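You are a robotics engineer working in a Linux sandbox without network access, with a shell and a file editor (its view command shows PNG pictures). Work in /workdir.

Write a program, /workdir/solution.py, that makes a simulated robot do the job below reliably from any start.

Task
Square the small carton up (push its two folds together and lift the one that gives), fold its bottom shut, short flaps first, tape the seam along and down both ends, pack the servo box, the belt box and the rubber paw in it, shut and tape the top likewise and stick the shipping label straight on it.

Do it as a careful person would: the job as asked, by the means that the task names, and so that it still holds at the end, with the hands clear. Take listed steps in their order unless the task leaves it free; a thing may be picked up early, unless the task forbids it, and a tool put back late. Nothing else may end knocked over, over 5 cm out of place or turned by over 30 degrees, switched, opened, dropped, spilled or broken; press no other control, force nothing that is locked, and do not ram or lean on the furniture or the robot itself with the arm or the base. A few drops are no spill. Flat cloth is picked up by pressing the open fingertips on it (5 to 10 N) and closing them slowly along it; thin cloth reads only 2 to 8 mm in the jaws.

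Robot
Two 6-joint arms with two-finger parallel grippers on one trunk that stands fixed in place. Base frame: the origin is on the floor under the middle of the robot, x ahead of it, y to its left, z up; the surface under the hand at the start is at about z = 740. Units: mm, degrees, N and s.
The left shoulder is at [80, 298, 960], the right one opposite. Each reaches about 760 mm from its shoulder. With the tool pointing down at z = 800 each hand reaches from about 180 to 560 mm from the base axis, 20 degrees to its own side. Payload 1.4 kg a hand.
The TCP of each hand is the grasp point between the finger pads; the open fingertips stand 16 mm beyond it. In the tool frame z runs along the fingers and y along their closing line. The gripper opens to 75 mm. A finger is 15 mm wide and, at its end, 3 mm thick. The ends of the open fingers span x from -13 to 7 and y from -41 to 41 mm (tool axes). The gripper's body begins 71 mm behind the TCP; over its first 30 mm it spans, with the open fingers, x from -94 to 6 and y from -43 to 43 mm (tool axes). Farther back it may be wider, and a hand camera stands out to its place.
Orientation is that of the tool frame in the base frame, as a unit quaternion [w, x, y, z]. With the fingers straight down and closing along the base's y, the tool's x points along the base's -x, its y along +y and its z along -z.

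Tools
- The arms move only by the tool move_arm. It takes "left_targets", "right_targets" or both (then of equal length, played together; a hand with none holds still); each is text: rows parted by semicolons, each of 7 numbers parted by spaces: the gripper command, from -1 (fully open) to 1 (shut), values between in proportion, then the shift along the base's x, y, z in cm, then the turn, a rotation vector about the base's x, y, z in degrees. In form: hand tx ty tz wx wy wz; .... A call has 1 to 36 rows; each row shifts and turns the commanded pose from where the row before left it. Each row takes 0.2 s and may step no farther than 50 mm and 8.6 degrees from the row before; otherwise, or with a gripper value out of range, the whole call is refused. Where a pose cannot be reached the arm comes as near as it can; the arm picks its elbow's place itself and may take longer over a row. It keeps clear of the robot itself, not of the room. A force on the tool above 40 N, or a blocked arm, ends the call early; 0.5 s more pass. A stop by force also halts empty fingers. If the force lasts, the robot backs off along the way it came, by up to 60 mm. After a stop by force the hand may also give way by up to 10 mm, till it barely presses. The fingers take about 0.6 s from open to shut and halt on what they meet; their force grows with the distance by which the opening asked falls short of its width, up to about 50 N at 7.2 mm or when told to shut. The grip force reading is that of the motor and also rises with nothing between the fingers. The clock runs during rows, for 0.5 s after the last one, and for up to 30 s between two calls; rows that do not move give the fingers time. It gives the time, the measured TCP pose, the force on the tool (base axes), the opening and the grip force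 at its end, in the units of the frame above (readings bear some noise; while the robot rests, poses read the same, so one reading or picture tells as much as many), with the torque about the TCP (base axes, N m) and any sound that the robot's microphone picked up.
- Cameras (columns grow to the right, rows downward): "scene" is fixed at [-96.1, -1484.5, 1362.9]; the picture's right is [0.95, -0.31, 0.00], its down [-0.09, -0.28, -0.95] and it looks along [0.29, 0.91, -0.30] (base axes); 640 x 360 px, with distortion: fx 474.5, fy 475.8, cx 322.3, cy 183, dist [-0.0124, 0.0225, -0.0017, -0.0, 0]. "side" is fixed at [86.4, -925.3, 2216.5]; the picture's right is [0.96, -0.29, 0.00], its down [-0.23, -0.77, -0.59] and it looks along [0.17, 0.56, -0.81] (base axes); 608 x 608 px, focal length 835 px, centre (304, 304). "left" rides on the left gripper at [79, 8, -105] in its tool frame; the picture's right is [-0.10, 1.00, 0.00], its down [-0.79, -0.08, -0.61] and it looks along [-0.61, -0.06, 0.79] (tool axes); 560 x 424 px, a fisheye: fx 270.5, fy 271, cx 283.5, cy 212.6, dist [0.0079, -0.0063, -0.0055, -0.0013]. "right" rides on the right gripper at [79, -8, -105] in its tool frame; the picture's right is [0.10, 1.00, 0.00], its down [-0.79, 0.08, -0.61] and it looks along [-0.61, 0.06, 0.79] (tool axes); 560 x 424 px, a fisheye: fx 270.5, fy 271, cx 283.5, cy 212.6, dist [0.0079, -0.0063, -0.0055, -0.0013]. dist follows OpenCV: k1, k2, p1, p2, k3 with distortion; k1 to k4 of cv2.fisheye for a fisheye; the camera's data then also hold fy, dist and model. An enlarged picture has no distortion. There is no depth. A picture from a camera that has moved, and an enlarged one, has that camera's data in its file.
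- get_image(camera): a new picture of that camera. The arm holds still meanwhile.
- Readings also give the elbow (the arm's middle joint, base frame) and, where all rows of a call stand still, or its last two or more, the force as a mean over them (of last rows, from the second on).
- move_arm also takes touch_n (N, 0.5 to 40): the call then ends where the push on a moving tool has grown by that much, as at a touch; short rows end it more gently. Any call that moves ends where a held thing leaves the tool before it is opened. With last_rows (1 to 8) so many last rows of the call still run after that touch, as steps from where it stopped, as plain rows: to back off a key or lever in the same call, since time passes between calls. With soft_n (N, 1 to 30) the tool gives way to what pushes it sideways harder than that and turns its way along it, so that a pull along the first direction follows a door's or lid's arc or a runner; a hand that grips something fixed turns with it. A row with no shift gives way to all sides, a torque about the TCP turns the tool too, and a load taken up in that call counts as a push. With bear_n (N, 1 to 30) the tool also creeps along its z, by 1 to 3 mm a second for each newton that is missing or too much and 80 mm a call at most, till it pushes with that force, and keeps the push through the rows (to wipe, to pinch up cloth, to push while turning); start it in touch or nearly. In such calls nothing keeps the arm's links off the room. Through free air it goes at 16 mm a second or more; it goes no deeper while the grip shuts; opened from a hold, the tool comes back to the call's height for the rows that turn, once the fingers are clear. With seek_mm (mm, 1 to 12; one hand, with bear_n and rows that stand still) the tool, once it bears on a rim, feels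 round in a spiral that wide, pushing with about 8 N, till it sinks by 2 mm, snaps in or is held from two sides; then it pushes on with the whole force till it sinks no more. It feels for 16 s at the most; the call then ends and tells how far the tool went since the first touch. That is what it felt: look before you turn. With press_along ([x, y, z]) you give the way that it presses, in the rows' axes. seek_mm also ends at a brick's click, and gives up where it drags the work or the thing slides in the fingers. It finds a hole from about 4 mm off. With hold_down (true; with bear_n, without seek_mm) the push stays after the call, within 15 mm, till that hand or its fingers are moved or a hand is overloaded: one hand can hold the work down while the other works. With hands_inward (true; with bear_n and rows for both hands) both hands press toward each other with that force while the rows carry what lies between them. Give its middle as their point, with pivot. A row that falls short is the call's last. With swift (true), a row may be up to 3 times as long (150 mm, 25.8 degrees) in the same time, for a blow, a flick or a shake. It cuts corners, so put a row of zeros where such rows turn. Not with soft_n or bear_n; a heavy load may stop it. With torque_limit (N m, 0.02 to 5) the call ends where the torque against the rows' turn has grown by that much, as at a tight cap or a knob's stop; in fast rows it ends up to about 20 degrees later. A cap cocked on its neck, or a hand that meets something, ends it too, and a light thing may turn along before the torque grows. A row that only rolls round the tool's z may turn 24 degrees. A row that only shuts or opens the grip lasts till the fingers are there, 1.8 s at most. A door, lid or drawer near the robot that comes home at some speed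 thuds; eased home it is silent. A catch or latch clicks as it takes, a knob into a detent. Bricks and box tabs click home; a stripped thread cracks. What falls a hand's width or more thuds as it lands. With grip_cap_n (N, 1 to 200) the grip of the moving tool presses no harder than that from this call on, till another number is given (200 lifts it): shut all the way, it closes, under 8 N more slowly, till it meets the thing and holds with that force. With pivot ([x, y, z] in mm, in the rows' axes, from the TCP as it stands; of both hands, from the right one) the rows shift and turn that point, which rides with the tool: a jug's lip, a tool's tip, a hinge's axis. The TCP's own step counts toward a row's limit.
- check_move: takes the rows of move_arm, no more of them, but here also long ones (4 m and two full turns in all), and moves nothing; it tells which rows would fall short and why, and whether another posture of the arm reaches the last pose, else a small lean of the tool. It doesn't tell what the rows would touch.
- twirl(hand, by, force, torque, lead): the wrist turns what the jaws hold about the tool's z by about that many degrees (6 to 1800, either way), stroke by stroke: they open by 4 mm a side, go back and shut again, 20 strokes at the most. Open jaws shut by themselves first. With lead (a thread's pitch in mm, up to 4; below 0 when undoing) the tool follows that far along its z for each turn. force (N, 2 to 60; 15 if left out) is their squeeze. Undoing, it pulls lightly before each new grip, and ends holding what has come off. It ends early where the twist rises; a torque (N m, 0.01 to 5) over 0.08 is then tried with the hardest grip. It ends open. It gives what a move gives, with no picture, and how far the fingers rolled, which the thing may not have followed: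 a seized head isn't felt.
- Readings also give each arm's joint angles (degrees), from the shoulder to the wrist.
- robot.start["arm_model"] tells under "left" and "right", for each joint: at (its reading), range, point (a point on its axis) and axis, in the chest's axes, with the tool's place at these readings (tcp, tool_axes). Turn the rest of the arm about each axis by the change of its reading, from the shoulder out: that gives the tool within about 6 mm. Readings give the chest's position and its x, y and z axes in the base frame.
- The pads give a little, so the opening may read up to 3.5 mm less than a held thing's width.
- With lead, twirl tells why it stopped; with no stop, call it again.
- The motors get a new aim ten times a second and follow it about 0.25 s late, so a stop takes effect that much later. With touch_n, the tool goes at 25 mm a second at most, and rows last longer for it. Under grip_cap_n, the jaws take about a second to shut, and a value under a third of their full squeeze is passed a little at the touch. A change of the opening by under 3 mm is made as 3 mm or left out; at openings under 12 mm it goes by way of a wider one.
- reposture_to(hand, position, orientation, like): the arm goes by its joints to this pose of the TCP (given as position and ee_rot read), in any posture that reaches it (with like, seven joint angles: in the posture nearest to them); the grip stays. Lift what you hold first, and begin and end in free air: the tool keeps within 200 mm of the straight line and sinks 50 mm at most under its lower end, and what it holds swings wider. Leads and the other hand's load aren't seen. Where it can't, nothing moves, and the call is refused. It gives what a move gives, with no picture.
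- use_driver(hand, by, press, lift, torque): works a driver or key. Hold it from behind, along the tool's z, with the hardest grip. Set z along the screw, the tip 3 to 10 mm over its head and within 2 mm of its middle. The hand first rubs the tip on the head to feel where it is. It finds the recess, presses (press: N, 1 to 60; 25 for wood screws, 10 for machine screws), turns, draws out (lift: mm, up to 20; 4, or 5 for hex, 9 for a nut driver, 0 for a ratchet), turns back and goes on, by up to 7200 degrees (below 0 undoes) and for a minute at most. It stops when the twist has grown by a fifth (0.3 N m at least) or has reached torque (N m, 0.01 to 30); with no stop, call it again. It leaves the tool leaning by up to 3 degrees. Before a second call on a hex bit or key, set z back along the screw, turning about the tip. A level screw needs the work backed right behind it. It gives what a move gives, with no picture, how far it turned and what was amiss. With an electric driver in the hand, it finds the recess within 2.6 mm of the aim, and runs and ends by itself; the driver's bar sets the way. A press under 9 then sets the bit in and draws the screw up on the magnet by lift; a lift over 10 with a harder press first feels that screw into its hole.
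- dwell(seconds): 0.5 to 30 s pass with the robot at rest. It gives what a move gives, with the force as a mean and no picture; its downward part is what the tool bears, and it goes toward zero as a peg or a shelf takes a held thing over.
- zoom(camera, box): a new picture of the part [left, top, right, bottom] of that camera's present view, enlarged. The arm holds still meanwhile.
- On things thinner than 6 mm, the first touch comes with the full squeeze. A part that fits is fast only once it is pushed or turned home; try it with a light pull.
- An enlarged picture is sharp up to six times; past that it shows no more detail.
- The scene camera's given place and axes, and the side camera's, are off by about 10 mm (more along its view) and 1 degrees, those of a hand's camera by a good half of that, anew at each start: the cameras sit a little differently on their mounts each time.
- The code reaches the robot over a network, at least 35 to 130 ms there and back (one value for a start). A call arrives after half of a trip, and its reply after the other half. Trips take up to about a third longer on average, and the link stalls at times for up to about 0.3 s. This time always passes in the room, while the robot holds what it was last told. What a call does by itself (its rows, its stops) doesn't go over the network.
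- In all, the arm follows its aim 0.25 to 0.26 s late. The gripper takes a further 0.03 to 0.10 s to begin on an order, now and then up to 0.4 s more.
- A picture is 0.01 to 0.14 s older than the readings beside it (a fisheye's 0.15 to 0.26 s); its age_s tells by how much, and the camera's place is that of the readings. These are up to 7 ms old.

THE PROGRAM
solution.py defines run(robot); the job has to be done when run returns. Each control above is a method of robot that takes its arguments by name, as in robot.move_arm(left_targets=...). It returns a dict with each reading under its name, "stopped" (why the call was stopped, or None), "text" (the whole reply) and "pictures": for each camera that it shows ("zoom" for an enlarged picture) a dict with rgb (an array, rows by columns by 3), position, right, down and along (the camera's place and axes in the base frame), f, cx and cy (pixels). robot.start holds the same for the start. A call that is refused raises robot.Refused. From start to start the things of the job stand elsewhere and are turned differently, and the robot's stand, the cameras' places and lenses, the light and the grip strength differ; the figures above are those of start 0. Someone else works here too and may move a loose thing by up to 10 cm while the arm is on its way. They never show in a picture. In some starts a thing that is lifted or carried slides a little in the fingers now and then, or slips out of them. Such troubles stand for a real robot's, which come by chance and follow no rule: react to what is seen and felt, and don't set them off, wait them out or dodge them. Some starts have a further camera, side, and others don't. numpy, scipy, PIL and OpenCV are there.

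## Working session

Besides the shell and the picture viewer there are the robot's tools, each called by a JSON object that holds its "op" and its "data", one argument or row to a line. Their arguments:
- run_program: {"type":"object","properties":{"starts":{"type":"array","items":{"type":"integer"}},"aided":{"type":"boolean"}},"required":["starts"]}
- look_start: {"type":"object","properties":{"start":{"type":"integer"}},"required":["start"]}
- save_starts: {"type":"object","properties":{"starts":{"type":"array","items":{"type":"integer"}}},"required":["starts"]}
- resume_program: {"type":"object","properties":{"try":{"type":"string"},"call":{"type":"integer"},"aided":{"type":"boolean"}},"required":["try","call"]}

Start 0 reads:
time: 0.0
left_position: [357.9, 265.6, 956.6]
left_ee_rot: [0.002, 0.0, 1.0, 0.005]
left_wrist_force: [0.4, 0.2, 0.7]
left_moment: [-0.01, -0.01, -0.01]
left_width: 75.1
left_finger_force: 0.1
left_joint angles: [6.1, 15.7, 0.0, 91.9, 72.3, 90.6, 6.1]
left_elbow: [151.0, 289.9, 1214.1]
right_position: [267.3, -56.8, 956.9]
right_ee_rot: [0.003, -0.001, 1.0, -0.001]
right_wrist_force: [-0.3, -0.9, 0.2]
right_moment: [0.01, -0.04, -0.02]
right_width: 75.1
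right_finger_force: 0.2
right_joint angles: [44.2, 17.1, 0.0, 90.1, 72.7, 90.2, 44.1]
right_elbow: [130.0, -232.1, 1212.0]
chest position: [-0.1, -0.0, 959.9]
chest axes: [[1.0, 0.0, 0.0], [0.0, 1.0, 0.0], [0.0, 0.0, 1.0]]
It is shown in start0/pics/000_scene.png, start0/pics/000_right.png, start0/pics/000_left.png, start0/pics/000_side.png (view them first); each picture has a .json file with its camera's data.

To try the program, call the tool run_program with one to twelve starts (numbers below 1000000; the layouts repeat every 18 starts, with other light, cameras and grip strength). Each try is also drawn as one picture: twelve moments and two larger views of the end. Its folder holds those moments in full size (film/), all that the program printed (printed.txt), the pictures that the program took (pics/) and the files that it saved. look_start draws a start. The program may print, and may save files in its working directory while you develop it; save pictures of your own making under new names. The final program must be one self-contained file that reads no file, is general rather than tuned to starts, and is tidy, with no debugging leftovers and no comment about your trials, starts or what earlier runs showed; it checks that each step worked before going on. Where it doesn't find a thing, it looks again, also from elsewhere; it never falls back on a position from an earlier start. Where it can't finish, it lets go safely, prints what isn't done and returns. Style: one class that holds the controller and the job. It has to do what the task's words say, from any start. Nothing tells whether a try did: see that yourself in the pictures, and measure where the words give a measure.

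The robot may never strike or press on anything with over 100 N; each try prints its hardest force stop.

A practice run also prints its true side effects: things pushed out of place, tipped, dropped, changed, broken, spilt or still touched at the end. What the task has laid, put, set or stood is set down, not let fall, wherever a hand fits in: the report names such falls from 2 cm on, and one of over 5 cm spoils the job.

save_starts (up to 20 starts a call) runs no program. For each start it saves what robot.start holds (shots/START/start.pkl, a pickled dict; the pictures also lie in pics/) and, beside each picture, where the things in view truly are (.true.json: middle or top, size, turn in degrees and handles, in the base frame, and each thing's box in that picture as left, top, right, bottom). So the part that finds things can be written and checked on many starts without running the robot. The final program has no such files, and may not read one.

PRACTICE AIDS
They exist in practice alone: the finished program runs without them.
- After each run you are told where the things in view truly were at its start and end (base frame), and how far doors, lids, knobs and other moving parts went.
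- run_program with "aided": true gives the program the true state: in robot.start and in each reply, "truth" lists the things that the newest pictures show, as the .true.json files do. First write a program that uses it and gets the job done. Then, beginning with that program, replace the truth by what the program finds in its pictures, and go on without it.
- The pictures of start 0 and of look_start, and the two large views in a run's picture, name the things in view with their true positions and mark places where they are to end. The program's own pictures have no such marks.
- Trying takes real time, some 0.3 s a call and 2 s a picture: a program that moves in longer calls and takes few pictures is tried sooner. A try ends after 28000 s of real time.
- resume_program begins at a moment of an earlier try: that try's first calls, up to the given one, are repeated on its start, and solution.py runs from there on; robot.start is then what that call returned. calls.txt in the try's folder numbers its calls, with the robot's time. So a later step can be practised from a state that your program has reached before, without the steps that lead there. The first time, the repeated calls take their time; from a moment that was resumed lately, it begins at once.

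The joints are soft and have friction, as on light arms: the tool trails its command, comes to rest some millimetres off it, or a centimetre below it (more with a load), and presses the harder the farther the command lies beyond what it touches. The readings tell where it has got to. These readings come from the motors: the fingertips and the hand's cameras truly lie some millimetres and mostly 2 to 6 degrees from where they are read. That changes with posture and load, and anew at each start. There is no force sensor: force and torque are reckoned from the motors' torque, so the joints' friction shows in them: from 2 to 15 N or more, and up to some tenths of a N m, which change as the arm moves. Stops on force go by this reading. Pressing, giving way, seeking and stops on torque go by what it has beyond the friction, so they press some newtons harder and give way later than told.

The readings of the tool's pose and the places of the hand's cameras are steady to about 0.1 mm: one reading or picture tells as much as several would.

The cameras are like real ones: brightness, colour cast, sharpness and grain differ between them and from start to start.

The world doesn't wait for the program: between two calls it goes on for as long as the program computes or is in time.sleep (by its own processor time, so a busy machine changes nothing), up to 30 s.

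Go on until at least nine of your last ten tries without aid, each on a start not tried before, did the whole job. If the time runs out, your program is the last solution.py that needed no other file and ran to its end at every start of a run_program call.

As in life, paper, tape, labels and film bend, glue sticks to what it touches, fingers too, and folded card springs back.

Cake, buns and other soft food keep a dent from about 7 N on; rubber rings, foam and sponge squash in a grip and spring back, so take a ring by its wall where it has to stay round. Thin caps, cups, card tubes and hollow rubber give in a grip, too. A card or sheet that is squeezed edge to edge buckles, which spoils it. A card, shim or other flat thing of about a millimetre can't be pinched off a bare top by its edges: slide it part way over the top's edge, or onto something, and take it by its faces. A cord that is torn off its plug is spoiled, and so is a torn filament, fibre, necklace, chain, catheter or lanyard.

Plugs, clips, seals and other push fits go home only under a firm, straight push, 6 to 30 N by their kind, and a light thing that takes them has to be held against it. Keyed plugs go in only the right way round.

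```bash
cd /workdir; ls -laR . | head -50; nproc; free -g; python3 --version
```

```text
.:
total 16
drwxr-xr-x  4 agent agent 4096 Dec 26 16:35 .
drwxr-xr-x 22 root  root  4096 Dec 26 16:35 ..
drwxr-xr-x  2 agent agent 4096 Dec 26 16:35 pics
drwxr-xr-x  3 agent agent 4096 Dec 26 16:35 start0

./pics:
total 8
drwxr-xr-x 2 agent agent 4096 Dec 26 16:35 .
drwxr-xr-x 4 agent agent 4096 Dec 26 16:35 ..

./start0:
total 12
drwxr-xr-x 3 agent agent 4096 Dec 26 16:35 .
drwxr-xr-x 4 agent agent 4096 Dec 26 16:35 ..
drwxr-xr-x 2 agent agent 4096 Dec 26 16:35 pics

./start0/pics:
total 1612
drwxr-xr-x 2 agent agent   4096 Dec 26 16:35 .
drwxr-xr-x 3 agent agent   4096 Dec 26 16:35 ..
-rw-r--r-- 1 agent agent    275 Jan  1  1970 000_left.json
-rw-r--r-- 1 agent agent 381860 Jan  1  1970 000_left.png
-rw-r--r-- 1 agent agent    267 Jan  1  1970 000_right.json
-rw-r--r-- 1 agent agent 323498 Jan  1  1970 000_right.png
-rw-r--r-- 1 agent agent    272 Jan  1  1970 000_scene.json
-rw-r--r-- 1 agent agent 374007 Jan  1  1970 000_scene.png
-rw-r--r-- 1 agent agent    195 Jan  1  1970 000_side.json
-rw-r--r-- 1 agent agent 536631 Jan  1  1970 000_side.png
2
               total        used        free      shared  buff/cache   available
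Mem:               3           0           3           0           0           3
Swap:              0           0           0
Python 3.13.15
```

View /workdir/start0/pics/000_scene.png

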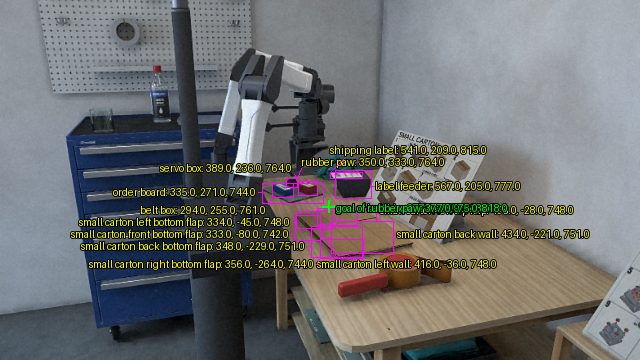

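View /workdir/start0/pics/000_side.png

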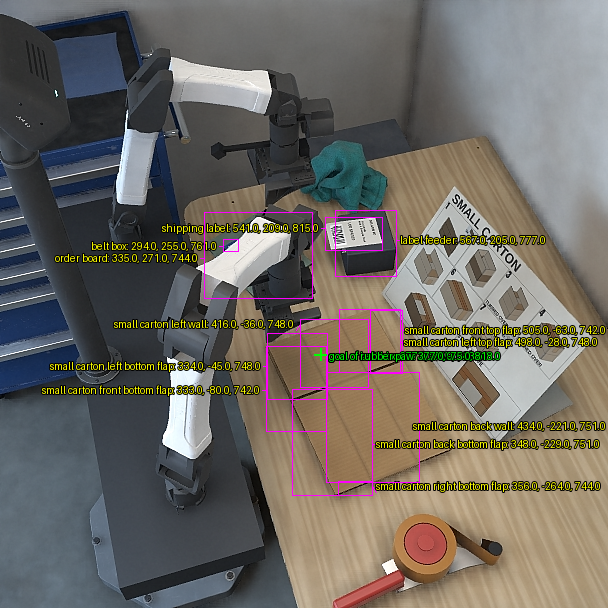

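View /workdir/start0/pics/000_left.png

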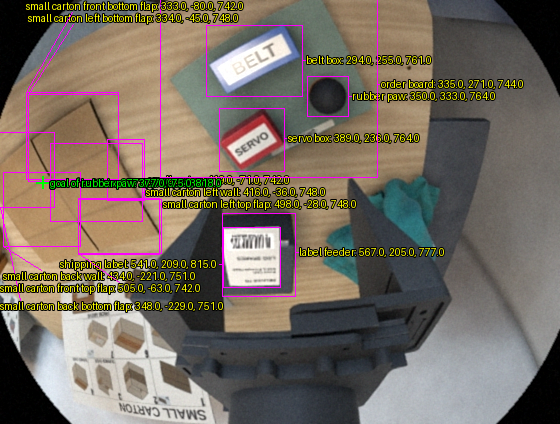

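View /workdir/start0/pics/000_right.png

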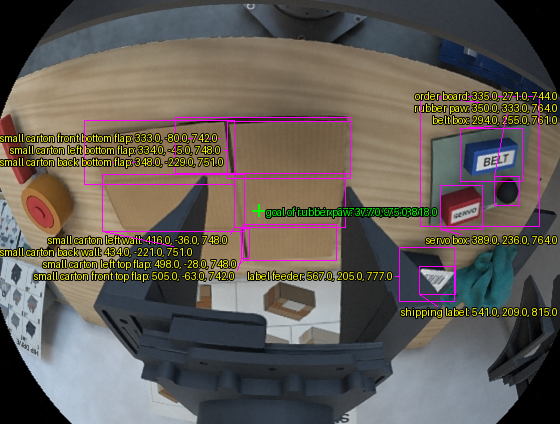

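{"op": "save_starts", "data": {
  "starts": [0,1,2,3,4,5,6,7,8,9,10,11,12,13,14,15,16,17]
}}

```text
shots/0: start.pkl, pics/000_scene.true.json, pics/000_right.true.json, pics/000_left.true.json, pics/000_side.true.json
shots/1: start.pkl, pics/000_scene.true.json, pics/000_right.true.json, pics/000_left.true.json, pics/000_side.true.json
shots/2: start.pkl, pics/000_scene.true.json, pics/000_right.true.json, pics/000_left.true.json, pics/000_side.true.json
shots/3: start.pkl, pics/000_scene.true.json, pics/000_right.true.json, pics/000_left.true.json, pics/000_side.true.json
shots/4: start.pkl, pics/000_scene.true.json, pics/000_right.true.json, pics/000_left.true.json, pics/000_side.true.json
shots/5: start.pkl, pics/000_scene.true.json, pics/000_right.true.json, pics/000_left.true.json, pics/000_side.true.json
shots/6: start.pkl, pics/000_scene.true.json, pics/000_right.true.json, pics/000_left.true.json, pics/000_side.true.json
shots/7: start.pkl, pics/000_scene.true.json, pics/000_right.true.json, pics/000_left.true.json, pics/000_side.true.json
shots/8: start.pkl, pics/000_scene.true.json, pics/000_right.true.json, pics/000_left.true.json, pics/000_side.true.json
shots/9: start.pkl, pics/000_scene.true.json, pics/000_right.true.json, pics/000_left.true.json, pics/000_side.true.json
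shots/10: start.pkl, pics/000_scene.true.json, pics/000_right.true.json, pics/000_left.true.json, pics/000_side.true.json
shots/11: start.pkl, pics/000_scene.true.json, pics/000_right.true.json, pics/000_left.true.json, pics/000_side.true.json
shots/12: start.pkl, pics/000_scene.true.json, pics/000_right.true.json, pics/000_left.true.json, pics/000_side.true.json
shots/13: start.pkl, pics/000_scene.true.json, pics/000_right.true.json, pics/000_left.true.json, pics/000_side.true.json
shots/14: start.pkl, pics/000_scene.true.json, pics/000_right.true.json, pics/000_left.true.json, pics/000_side.true.json
shots/15: start.pkl, pics/000_scene.true.json, pics/000_right.true.json, pics/000_left.true.json, pics/000_side.true.json
shots/16: start.pkl, pics/000_scene.true.json, pics/000_right.true.json, pics/000_left.true.json, pics/000_side.true.json
shots/17: start.pkl, pics/000_scene.true.json, pics/000_right.true.json, pics/000_left.true.json, pics/000_side.true.json
```

```bash
cd /workdir; cat start0/pics/*.json; python3 -c "import cv2, scipy, numpy; print(cv2.__version__, scipy.__version__, numpy.__version__)"; pip list 2>/dev/null
```

```text
{"position": [278.7, 272.5, 1062.2], "right": [0.0961, 0.9953, 0.0106], "down": [0.7863, -0.0824, 0.6124], "along": [0.6103, -0.0505, -0.7906], "f": 270.5, "cx": 283.5, "cy": 212.6, "fy": 271.0, "dist": [0.0079, -0.0063, -0.0055, -0.0013], "model": "fisheye", "age_s": 0.226}{"position": [189.0, -64.8, 1060.9], "right": [-0.1, 0.995, -0.0017], "down": [0.7853, 0.0799, 0.614], "along": [0.611, 0.06, -0.7894], "f": 270.5, "cx": 283.5, "cy": 212.6, "fy": 271.0, "dist": [0.0079, -0.0063, -0.0055, -0.0013], "model": "fisheye", "age_s": 0.216}{"position": [-96.1, -1484.5, 1362.9], "right": [0.952, -0.306, 0.0], "down": [-0.0909, -0.2827, -0.9549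], "along": [0.2922, 0.9091, -0.297], "f": 474.5, "cx": 322.3, "cy": 183.0, "fy": 475.8, "dist": [-0.0124, 0.0225, -0.0017, -0.0, 0], "model": "radial", "age_s": 0.073}{"position": [86.4, -925.3, 2216.5], "right": [0.9571, -0.2897, 0.0], "down": [-0.2339, -0.7727, -0.5901], "along": [0.171, 0.5648, -0.8073], "f": 835.2, "cx": 304.0, "cy": 304.0, "age_s": 0.077}4.12.0 1.16.1 2.3.5
```

```bash
cd /workdir; ls shots/0 shots/0/pics; cat shots/0/pics/000_side.true.json; echo; python3 -c "
import pickle
d=pickle.load(open('shots/0/start.pkl','rb'))
for k,v in d.items():
    if k=='pictures': 
        for c,p in v.items(): print(c,{a:(b if a!='rgb' else b.shape) for a,b in p.items()})
    else: print(k,':',v)
"
```

```text
shots/0:
pics
start.pkl

shots/0/pics:
000_left.json
000_left.png
000_left.true.json
000_right.json
000_right.png
000_right.true.json
000_scene.json
000_scene.png
000_scene.true.json
000_side.json
000_side.png
000_side.true.json
{"time_s": 0.0, "things": [{"name": "small carton", "centre": [419.0, -71.0, 742.0], "size": [220.0, 96.0, 4.0], "yaw": -84.0, "tilt": 0, "foot_top_z": [740.0, 743.0]}, {"name": "servo box", "centre": [389.0, 236.0, 764.0], "size": [62.0, 44.0, 32.0], "yaw": 114.0, "tilt": 0, "foot_top_z": [748.0, 780.0]}, {"name": "small carton inside", "top": [377.0, -75.0, 818.0], "size": [208.0, 138.0], "yaw": -84.0}, {"name": "belt box", "centre": [294.0, 255.0, 761.0], "size": [90.0, 40.0, 26.0], "yaw": 109.0, "tilt": 0, "foot_top_z": [748.0, 774.0], "box": [223, 239, 238, 251]}, {"name": "rubber paw", "centre": [350.0, 333.0, 764.0], "size": [44.0, 44.0, 33.0], "yaw": -69.0, "tilt": 0, "foot_top_z": [748.0, 781.0]}, {"name": "shipping label", "centre": [541.0, 209.0, 815.0], "size": [76.0, 114.0, 0.0], "yaw": -98.0, "tilt": 0, "foot_top_z": [814.0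, 816.0], "box": [325, 217, 382, 250]}, {"name": "order board", "centre": [335.0, 271.0, 744.0], "size": [200.0, 160.0, 8.0], "yaw": 111.0, "tilt": 0, "foot_top_z": [740.0, 748.0], "box": [204, 212, 312, 298]}, {"name": "small carton left bottom flap", "centre": [334.0, -45.0, 748.0], "handles": [[307.0, -71.0, 749.0]], "moves": "turns", "axis": [0.1, -0.99, 0.03], "pivot": [372.0, -41.0, 748.0], "now": 0.0, "shut_open": [90.0, 0.0], "box": [267, 333, 327, 399]}, {"name": "small carton front bottom flap", "centre": [333.0, -80.0, 742.0], "handles": [[300.0, -47.0, 742.0]], "moves": "turns", "axis": [-0.1, 1.0, 0.0], "pivot": [371.0, -76.0, 742.0], "now": 0.0, "shut_open": [90.0, 0.0], "box": [266, 346, 326, 431]}, {"name": "small carton left wall", "centre": [416.0, -36.0, 748.0], "moves": "turns", "axis": [-1.0, -0.1, 0.0], "pivot": [423.0, -111.0, 749.0], "now": 2.0, "shut_open": [90.0, 0.0], "box": [300, 319, 368, 387]}, {"name": "small carton back bottom flap", "centre": [348.0, -229.0, 751.0], "handles": [[322.0, -267.0, 751.0]], "moves": "turns", "axis": [0.1, -1.0, 0.0], "pivot": [386.0, -225.0, 751.0], "now": 0.0, "shut_open": [90.0, 0.0], "box": [292, 389, 372, 495]}, {"name": "label feeder", "centre": [567.0, 205.0, 777.0], "size": [120.0, 118.0, 75.0], "yaw": -98.0, "tilt": 0, "foot_top_z": [740.0, 815.0], "box": [335, 210, 396, 276]}, {"name": "small carton right bottom flap", "centre": [356.0, -264.0, 744.0], "handles": [[324.0, -243.0, 744.0]], "moves": "turns", "axis": [-0.1, 0.99, -0.03], "pivot": [394.0, -260.0, 744.0], "now": -0.0, "shut_open": [90.0, 0.0], "box": [338, 481, 372, 495]}, {"name": "small carton back wall", "centre": [434.0, -221.0, 751.0], "moves": "turns", "axis": [-1.0, -0.1, 0.0], "pivot": [445.0, -330.0, 749.0], "now": 178.0, "shut_open":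 [90.0, 0.0], "box": [326, 372, 419, 482]}, {"name": "small carton left top flap", "centre": [498.0, -28.0, 748.0], "handles": [[528.0, -25.0, 748.0]], "moves": "turns", "axis": [-0.1, 0.99, -0.03], "pivot": [460.0, -32.0, 748.0], "now": 0.0, "shut_open": [90.0, 0.0], "box": [339, 309, 400, 372]}, {"name": "small carton front top flap", "centre": [505.0, -63.0, 742.0], "handles": [[535.0, -60.0, 742.0]], "moves": "turns", "axis": [0.1, -1.0, 0.0], "pivot": [467.0, -67.0, 742.0], "now": 0.0, "shut_open": [90.0, 0.0], "box": [370, 310, 402, 373]}]}
stopped : None
text : time: 0.0
left_position: [357.9, 265.6, 956.6]
left_ee_rot: [0.002, 0.0, 1.0, 0.005]
left_wrist_force: [0.4, 0.2, 0.7]
left_moment: [-0.01, -0.01, -0.01]
left_width: 75.1
left_finger_force: 0.1
left_joint angles: [6.1, 15.7, 0.0, 91.9, 72.3, 90.6, 6.1]
left_elbow: [151.0, 289.9, 1214.1]
right_position: [267.3, -56.8, 956.9]
right_ee_rot: [0.003, -0.001, 1.0, -0.001]
right_wrist_force: [-0.3, -0.9, 0.2]
right_moment: [0.01, -0.04, -0.02]
right_width: 75.1
right_finger_force: 0.2
right_joint angles: [44.2, 17.1, 0.0, 90.1, 72.7, 90.2, 44.1]
right_elbow: [130.0, -232.1, 1212.0]
chest position: [-0.1, -0.0, 959.9]
chest axes: [[1.0, 0.0, 0.0], [0.0, 1.0, 0.0], [0.0, 0.0, 1.0]]
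time : 0.0
left_position : [357.9, 265.6, 956.6]
left_ee_rot : [0.002, 0.0, 1.0, 0.005]
left_wrist_force : [0.4, 0.2, 0.7]
left_moment : [-0.01, -0.01, -0.01]
left_width : 75.1
left_finger_force : 0.1
left_joint angles : [6.1, 15.7, 0.0, 91.9, 72.3, 90.6, 6.1]
left_elbow : [151.0, 289.9, 1214.1]
right_position : [267.3, -56.8, 956.9]
right_ee_rot : [0.003, -0.001, 1.0, -0.001]
right_wrist_force : [-0.3, -0.9, 0.2]
right_moment : [0.01, -0.04, -0.02]
right_width : 75.1
right_finger_force : 0.2
right_joint angles : [44.2, 17.1, 0.0, 90.1, 72.7, 90.2, 44.1]
right_elbow : [130.0, -232.1, 1212.0]
chest position : [-0.1, -0.0, 959.9]
chest axes : [[1.0, 0.0, 0.0], [0.0, 1.0, 0.0], [0.0, 0.0, 1.0]]
scene {'position': array([  -96.1, -1484.5,  1362.9]), 'right': array([ 0.952, -0.306,  0.   ]), 'down': array([-0.0909, -0.2827, -0.9549]), 'along': array([ 0.2922,  0.9091, -0.297 ]), 'f': 474.5, 'cx': 322.3, 'cy': 183.0, 'fy': 475.8, 'dist': array([-0.0124,  0.0225, -0.0017, -0.    ,  0.    ]), 'model': 'radial', 'age_s': 0.073, 'rgb': (360, 640, 3)}
right {'position': array([ 189. ,  -64.8, 1060.9]), 'right': array([-0.1   ,  0.995 , -0.0017]), 'down': array([0.7853, 0.0799, 0.614 ]), 'along': array([ 0.611 ,  0.06  , -0.7894]), 'f': 270.5, 'cx': 283.5, 'cy': 212.6, 'fy': 271.0, 'dist': array([ 0.0079, -0.0063, -0.0055, -0.0013]), 'model': 'fisheye', 'age_s': 0.216, 'rgb': (424, 560, 3)}
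left {'position': array([ 278.7,  272.5, 1062.2]), 'right': array([0.0961, 0.9953, 0.0106]), 'down': array([ 0.7863, -0.0824,  0.6124]), 'along': array([ 0.6103, -0.0505, -0.7906]), 'f': 270.5, 'cx': 283.5, 'cy': 212.6, 'fy': 271.0, 'dist': array([ 0.0079, -0.0063, -0.0055, -0.0013]), 'model': 'fisheye', 'age_s': 0.226, 'rgb': (424, 560, 3)}
side {'position': array([  86.4, -925.3, 2216.5]), 'right': array([ 0.9571, -0.2897,  0.    ]), 'down': array([-0.2339, -0.7727, -0.5901]), 'along': array([ 0.171 ,  0.5648, -0.8073]), 'f': 835.2, 'cx': 304.0, 'cy': 304.0, 'age_s': 0.077, 'rgb': (608, 608, 3)}
arm_model : {'left': {'at': [6.08, 15.7, 0.0, 91.94, 72.26, 90.63, 6.07], 'range': [[-148.0, 173.0], [-88.0, 118.0], [0.0, 0.0], [2.0, 175.0], [-88.0, 88.0], [2.0, 178.0], [-118.0, 118.0]], 'point': [[60.0, 300.0, -40.9], [79.9, 297.9, 0.0], [79.9, 297.9, 0.0], [150.9, 290.3, 254.1], [401.2, 263.7, 237.1], [440.6, 259.5, 163.2], [401.4, 264.0, 127.8]], 'axis': [[0.0, 0.0, -1.0], [0.1059, 0.9944, 0.0], [0.0, 0.0, 0.0], [0.1059, 0.9944, 0.0], [0.1059, 0.9944, 0.0], [0.9944, -0.1059, 0.0018], [-0.003, -0.0108, 0.9999]], 'slides': [False, False, False, False, False, False, False], 'tcp': [357.8, 265.5, -3.3], 'tool_axes': [[-1.0, 0.0001, -0.003], [0.0, 0.9999, 0.0108], [0.003, 0.0108, -0.9999]]}, 'right': {'at': [44.17, 17.08, 0.0, 90.06, 72.73, 90.22, 44.1], 'range': [[-148.0, 173.0], [-88.0, 118.0], [0.0, 0.0], [2.0, 175.0], [-88.0, 88.0], [2.0, 178.0], [-118.0, 118.0]], 'point': [[60.0, -300.0, -40.9], [74.3, -286.0, 0.0], [74.3, -286.0, 0.0], [129.9, -232.0, 252.4], [310.6, -56.6, 237.5], [339.0, -28.9, 163.6], [310.9, -56.5, 128.2]], 'axis': [[0.0, 0.0, 1.0], [-0.6968, 0.7173, 0.0], [0.0, 0.0, 0.0], [-0.6968, 0.7173, 0.0], [-0.6968, 0.7173, 0.0], [-0.7173, -0.6968, -0.0024], [0.0044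, -0.0011, -1.0]], 'slides': [False, False, False, False, False, False, False], 'tcp': [267.4, -56.7, -3.0], 'tool_axes': [[-1.0, -0.0012, -0.0044], [-0.0012, 1.0, -0.0011], [0.0044, -0.0011, -1.0]]}}
```

View /workdir/shots/0/pics/000_side.png

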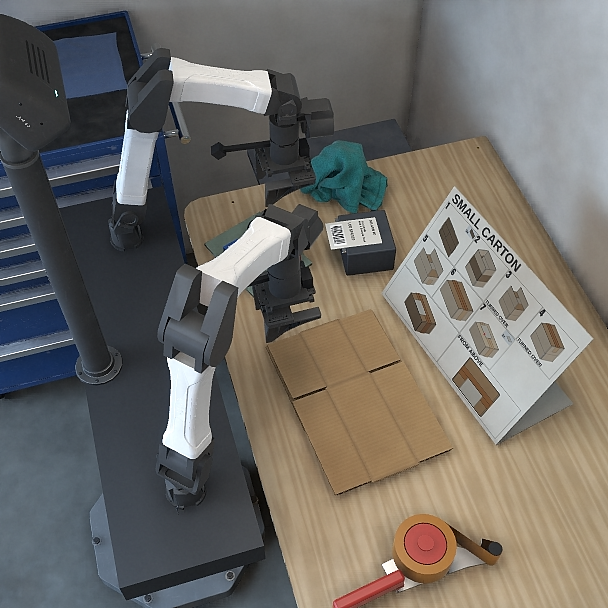

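```bash
cd /workdir; mkdir -p v; cat > mont.py <<'EOF'
import sys, cv2, numpy as np
def mont(files, out, cols=3, w=None, labels=None):
    ims=[]
    for i,f in enumerate(files):
        im=cv2.imread(f) if isinstance(f,str) else f.copy()
        if im is None: continue
        if w: im=cv2.resize(im,(w,int(im.shape[0]*w/im.shape[1])),interpolation=cv2.INTER_AREA if w<im.shape[1] else cv2.INTER_CUBIC)
        lab=labels[i] if labels else (f[-30:] if isinstance(f,str) else str(i))
        cv2.putText(im,lab,(4,14),0,0.45,(0,0,0),3);cv2.putText(im,lab,(4,14),0,0.45,(0,255,255),1)
        ims.append(im)
    H=max(i.shape[0] for i in ims);W=max(i.shape[1] for i in ims)
    rows=(len(ims)+cols-1)//cols
    o=np.zeros((rows*H,cols*W,3),np.uint8)
    for k,im in enumerate(ims):
        o[k//cols*H:k//cols*H+im.shape[0],k%cols*W:k%cols*W+im.shape[1]]=im
    cv2.imwrite(out,o)
if __name__=='__main__':
    mont(sys.argv[4:],sys.argv[1],int(sys.argv[2]),int(sys.argv[3]) or None)
EOF
python3 mont.py v/a.png 3 560 shots/{0,1,2,3,4,5,6,7,8}/pics/000_side.png; python3 mont.py v/b.png 3 560 shots/{9,10,11,12,13,14,15,16,17}/pics/000_side.png
python3 - <<'EOF'
import json,glob
for s in range(18):
    T={}
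    for f in glob.glob(f'/workdir/shots/{s}/pics/*.true.json'):
        for t in json.load(open(f))['things']: T[t['name']]=t
    print(s)
    for n,t in sorted(T.items()):
        if 'flap' in n or 'wall' in n: continue
        print('   ',n,t.get('centre',t.get('top')),t['size'],t.get('yaw'), t.get('handles',''))
EOF
```

```text
0
    belt box [294.0, 255.0, 761.0] [90.0, 40.0, 26.0] 109.0 
    label feeder [567.0, 205.0, 777.0] [120.0, 118.0, 75.0] -98.0 
    order board [335.0, 271.0, 744.0] [200.0, 160.0, 8.0] 111.0 
    rubber paw [350.0, 333.0, 764.0] [44.0, 44.0, 33.0] -69.0 
    servo box [389.0, 236.0, 764.0] [62.0, 44.0, 32.0] 114.0 
    shipping label [541.0, 209.0, 815.0] [76.0, 114.0, 0.0] -98.0 
    small carton [419.0, -71.0, 742.0] [220.0, 96.0, 4.0] -84.0 
    small carton inside [377.0, -75.0, 818.0] [208.0, 138.0] -84.0 
1
    belt box [330.0, 193.0, 761.0] [90.0, 40.0, 26.0] 75.0 
    label feeder [582.0, 227.0, 777.0] [120.0, 118.0, 75.0] -91.0 
    order board [373.0, 183.0, 744.0] [200.0, 160.0, 8.0] 77.0 
    rubber paw [419.0, 226.0, 764.0] [44.0, 44.0, 33.0] -103.0 
    servo box [398.0, 124.0, 764.0] [62.0, 44.0, 32.0] 80.0 
    shipping label [556.0, 227.0, 815.0] [76.0, 114.0, 0.0] -91.0 
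    small carton [496.0, -90.0, 742.0] [220.0, 96.0, 4.0] -97.0 
    small carton inside [454.0, -85.0, 818.0] [208.0, 138.0] -97.0 
2
    belt box [352.0, 130.0, 761.0] [90.0, 40.0, 26.0] 145.0 
    rubber paw [352.0, 226.0, 764.0] [44.0, 44.0, 33.0] -33.0 
    servo box [440.0, 171.0, 764.0] [62.0, 44.0, 32.0] 150.0 
    shipping label [552.0, 205.0, 815.0] [76.0, 114.0, 0.0] -90.0 
    small carton [511.0, -93.0, 742.0] [220.0, 96.0, 4.0] -179.0 
    small carton inside [510.0, -51.0, 818.0] [208.0, 138.0] -179.0 
3
    belt box [438.0, 167.0, 761.0] [90.0, 40.0, 26.0] 169.0 
    label feeder [628.0, 256.0, 777.0] [120.0, 118.0, 75.0] -90.0 
    order board [445.0, 210.0, 744.0] [200.0, 160.0, 8.0] 171.0 
    rubber paw [399.0, 254.0, 764.0] [44.0, 44.0, 33.0] -9.0 
    servo box [502.0, 239.0, 764.0] [62.0, 44.0, 32.0] 174.0 
    shipping label [602.0, 256.0, 815.0] [76.0, 114.0, 0.0] -90.0 
    small carton [519.0, -22.0, 742.0] [220.0, 96.0, 4.0] -100.0 
    small carton inside [477.0, -15.0, 818.0] [208.0, 138.0] -100.0 
4
    belt box [352.0, 305.0, 761.0] [90.0, 40.0, 26.0] 89.0 
    label feeder [611.0, 303.0, 777.0] [120.0, 118.0, 75.0] -91.0 
    order board [396.0, 305.0, 744.0] [200.0, 160.0, 8.0] 91.0 
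    rubber paw [431.0, 358.0, 764.0] [44.0, 44.0, 33.0] -89.0 
    servo box [435.0, 254.0, 764.0] [62.0, 44.0, 32.0] 94.0 
    shipping label [585.0, 303.0, 815.0] [76.0, 114.0, 0.0] -91.0 
    small carton [509.0, 44.0, 742.0] [220.0, 96.0, 4.0] -93.0 
    small carton inside [467.0, 46.0, 818.0] [208.0, 138.0] -93.0 
5
    belt box [422.0, 265.0, 761.0] [90.0, 40.0, 26.0] -92.0 
    order board [378.0, 265.0, 744.0] [200.0, 160.0, 8.0] -90.0 
    rubber paw [342.0, 213.0, 764.0] [44.0, 44.0, 33.0] 90.0 
    servo box [340.0, 317.0, 764.0] [62.0, 44.0, 32.0] -87.0 
    shipping label [536.0, 204.0, 815.0] [76.0, 114.0, 0.0] -105.0 
    small carton inside [399.0, -24.0, 818.0] [208.0, 138.0] -99.0 
6
    belt box [343.0, 290.0, 761.0] [90.0, 40.0, 26.0] 64.0 
    label feeder [603.0, 176.0, 777.0] [120.0, 118.0, 75.0] -95.0 
    order board [383.0, 272.0, 744.0] [200.0, 160.0, 8.0] 66.0 
    rubber paw [437.0, 305.0, 764.0] [44.0, 44.0, 33.0] -114.0 
    servo box [397.0, 209.0, 764.0] [62.0, 44.0, 32.0] 69.0 
    shipping label [577.0, 179.0, 815.0] [76.0, 114.0, 0.0] -95.0 
    small carton [481.0, -59.0, 742.0] [220.0, 96.0, 4.0] -98.0 
    small carton inside [439.0, -53.0, 818.0] [208.0, 138.0] -98.0 
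7
    belt box [475.0, 258.0, 761.0] [90.0, 40.0, 26.0] -96.0 
    order board [431.0, 261.0, 744.0] [200.0, 160.0, 8.0] -94.0 
    rubber paw [391.0, 212.0, 764.0] [44.0, 44.0, 33.0] 86.0 
    servo box [396.0, 315.0, 764.0] [62.0, 44.0, 32.0] -91.0 
    shipping label [657.0, 262.0, 815.0] [76.0, 114.0, 0.0] -120.0 
    small carton [489.0, -31.0, 742.0] [220.0, 96.0, 4.0] -83.0 
    small carton inside [447.0, -36.0, 818.0] [208.0, 138.0] -83.0 
8
    belt box [395.0, 345.0, 761.0] [90.0, 40.0, 26.0] 73.0 
    label feeder [668.0, 325.0, 777.0] [120.0, 118.0, 75.0] -92.0 
    order board [438.0, 334.0, 744.0] [200.0, 160.0, 8.0] 75.0 
    rubber paw [486.0, 375.0, 764.0] [44.0, 44.0, 33.0] -105.0 
    servo box [461.0, 274.0, 764.0] [62.0, 44.0, 32.0] 78.0 
    shipping label [642.0, 326.0, 815.0] [76.0, 114.0, 0.0] -92.0 
    small carton inside [472.0, 6.0, 818.0] [208.0, 138.0] -103.0 
9
    belt box [450.0, 377.0, 761.0] [90.0, 40.0, 26.0] -11.0 
    label feeder [660.0, 328.0, 777.0] [120.0, 118.0, 75.0] -93.0 
    order board [443.0, 334.0, 744.0] [200.0, 160.0, 8.0] -9.0 
    rubber paw [489.0, 290.0, 764.0] [44.0, 44.0, 33.0] 171.0 
    servo box [386.0, 305.0, 764.0] [62.0, 44.0, 32.0] -6.0 
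    shipping label [634.0, 329.0, 815.0] [76.0, 114.0, 0.0] -93.0 
    small carton [492.0, 29.0, 742.0] [220.0, 96.0, 4.0] -93.0 
    small carton inside [450.0, 30.0, 818.0] [208.0, 138.0] -93.0 
10
    belt box [332.0, 118.0, 761.0] [90.0, 40.0, 26.0] -178.0 
    order board [329.0, 161.0, 744.0] [200.0, 160.0, 8.0] -176.0 
    rubber paw [275.0, 194.0, 764.0] [44.0, 44.0, 33.0] 4.0 
    servo box [379.0, 203.0, 764.0] [62.0, 44.0, 32.0] -173.0 
    shipping label [532.0, 199.0, 815.0] [76.0, 114.0, 0.0] -113.0 
    small carton [418.0, -88.0, 742.0] [220.0, 96.0, 4.0] -109.0 
    small carton inside [378.0, -75.0, 818.0] [208.0, 138.0] -109.0 
11
    belt box [328.0, 183.0, 761.0] [90.0, 40.0, 26.0] 93.0 
    order board [372.0, 187.0, 744.0] [200.0, 160.0, 8.0] 95.0 
    rubber paw [403.0, 242.0, 764.0] [44.0, 44.0, 33.0] -85.0 
    servo box [414.0, 138.0, 764.0] [62.0, 44.0, 32.0] 98.0 
    shipping label [560.0, 187.0, 815.0] [76.0, 114.0, 0.0] -85.0 
    small carton inside [408.0, -96.0, 818.0] [208.0, 138.0] -115.0 
12
    belt box [503.0, 267.0, 761.0] [90.0, 40.0, 26.0] -97.0 
    label feeder [671.0, 189.0, 777.0] [120.0, 118.0, 75.0] -92.0 
    order board [459.0, 270.0, 744.0] [200.0, 160.0, 8.0] -95.0 
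    rubber paw [419.0, 222.0, 764.0] [44.0, 44.0, 33.0] 85.0 
    servo box [426.0, 325.0, 764.0] [62.0, 44.0, 32.0] -92.0 
    shipping label [645.0, 190.0, 815.0] [76.0, 114.0, 0.0] -92.0 
    small carton inside [462.0, -74.0, 818.0] [208.0, 138.0] -90.0 
13
    belt box [338.0, 256.0, 761.0] [90.0, 40.0, 26.0] 73.0 
    label feeder [582.0, 226.0, 777.0] [120.0, 118.0, 75.0] -64.0 
    order board [381.0, 245.0, 744.0] [200.0, 160.0, 8.0] 75.0 
    rubber paw [429.0, 286.0, 764.0] [44.0, 44.0, 33.0] -105.0 
    servo box [404.0, 185.0, 764.0] [62.0, 44.0, 32.0] 78.0 
    shipping label [559.0, 215.0, 815.0] [76.0, 114.0, 0.0] -64.0 
    small carton [450.0, -66.0, 742.0] [220.0, 96.0, 4.0] -80.0 
    small carton inside [408.0, -73.0, 818.0] [208.0, 138.0] -80.0 
14
    belt box [464.0, 225.0, 761.0] [90.0, 40.0, 26.0] -88.0 
    label feeder [593.0, 205.0, 777.0] [120.0, 118.0, 75.0] -92.0 
    order board [420.0, 221.0, 744.0] [200.0, 160.0, 8.0] -86.0 
    rubber paw [388.0, 167.0, 764.0] [44.0, 44.0, 33.0] 94.0 
    servo box [378.0, 270.0, 764.0] [62.0, 44.0, 32.0] -83.0 
    shipping label [567.0, 206.0, 815.0] [76.0, 114.0, 0.0] -92.0 
    small carton [509.0, -70.0, 742.0] [220.0, 96.0, 4.0] -68.0 
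    small carton inside [470.0, -86.0, 818.0] [208.0, 138.0] -68.0 
15
    belt box [460.0, 244.0, 761.0] [90.0, 40.0, 26.0] -91.0 
    order board [416.0, 243.0, 744.0] [200.0, 160.0, 8.0] -89.0 
    rubber paw [381.0, 190.0, 764.0] [44.0, 44.0, 33.0] 91.0 
    servo box [377.0, 294.0, 764.0] [62.0, 44.0, 32.0] -86.0 
    shipping label [586.0, 211.0, 815.0] [76.0, 114.0, 0.0] -72.0 
    small carton [447.0, -85.0, 742.0] [220.0, 96.0, 4.0] -97.0 
    small carton inside [406.0, -80.0, 818.0] [208.0, 138.0] -97.0 
16
    belt box [340.0, 402.0, 761.0] [90.0, 40.0, 26.0] 2.0 
    label feeder [533.0, 310.0, 777.0] [120.0, 118.0, 75.0] -87.0 
    order board [343.0, 358.0, 744.0] [200.0, 160.0, 8.0] 4.0 
    rubber paw [397.0, 326.0, 764.0] [44.0, 44.0, 33.0] -176.0 
    servo box [294.0, 316.0, 764.0] [62.0, 44.0, 32.0] 7.0 
    shipping label [507.0, 308.0, 815.0] [76.0, 114.0, 0.0] -87.0 
    small carton [433.0, 27.0, 742.0] [220.0, 96.0, 4.0] -89.0 
    small carton inside [391.0, 25.0, 818.0] [208.0, 138.0] -89.0 
17
    belt box [369.0, 372.0, 761.0] [90.0, 40.0, 26.0] 82.0 
    order board [413.0, 367.0, 744.0] [200.0, 160.0, 8.0] 84.0 
    rubber paw [454.0, 416.0, 764.0] [44.0, 44.0, 33.0] -96.0 
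    servo box [446.0, 312.0, 764.0] [62.0, 44.0, 32.0] 87.0 
    shipping label [601.0, 333.0, 815.0] [76.0, 114.0, 0.0] -114.0 
    small carton [496.0, 32.0, 742.0] [220.0, 96.0, 4.0] -106.0 
    small carton inside [456.0, 44.0, 818.0] [208.0, 138.0] -106.0 
```

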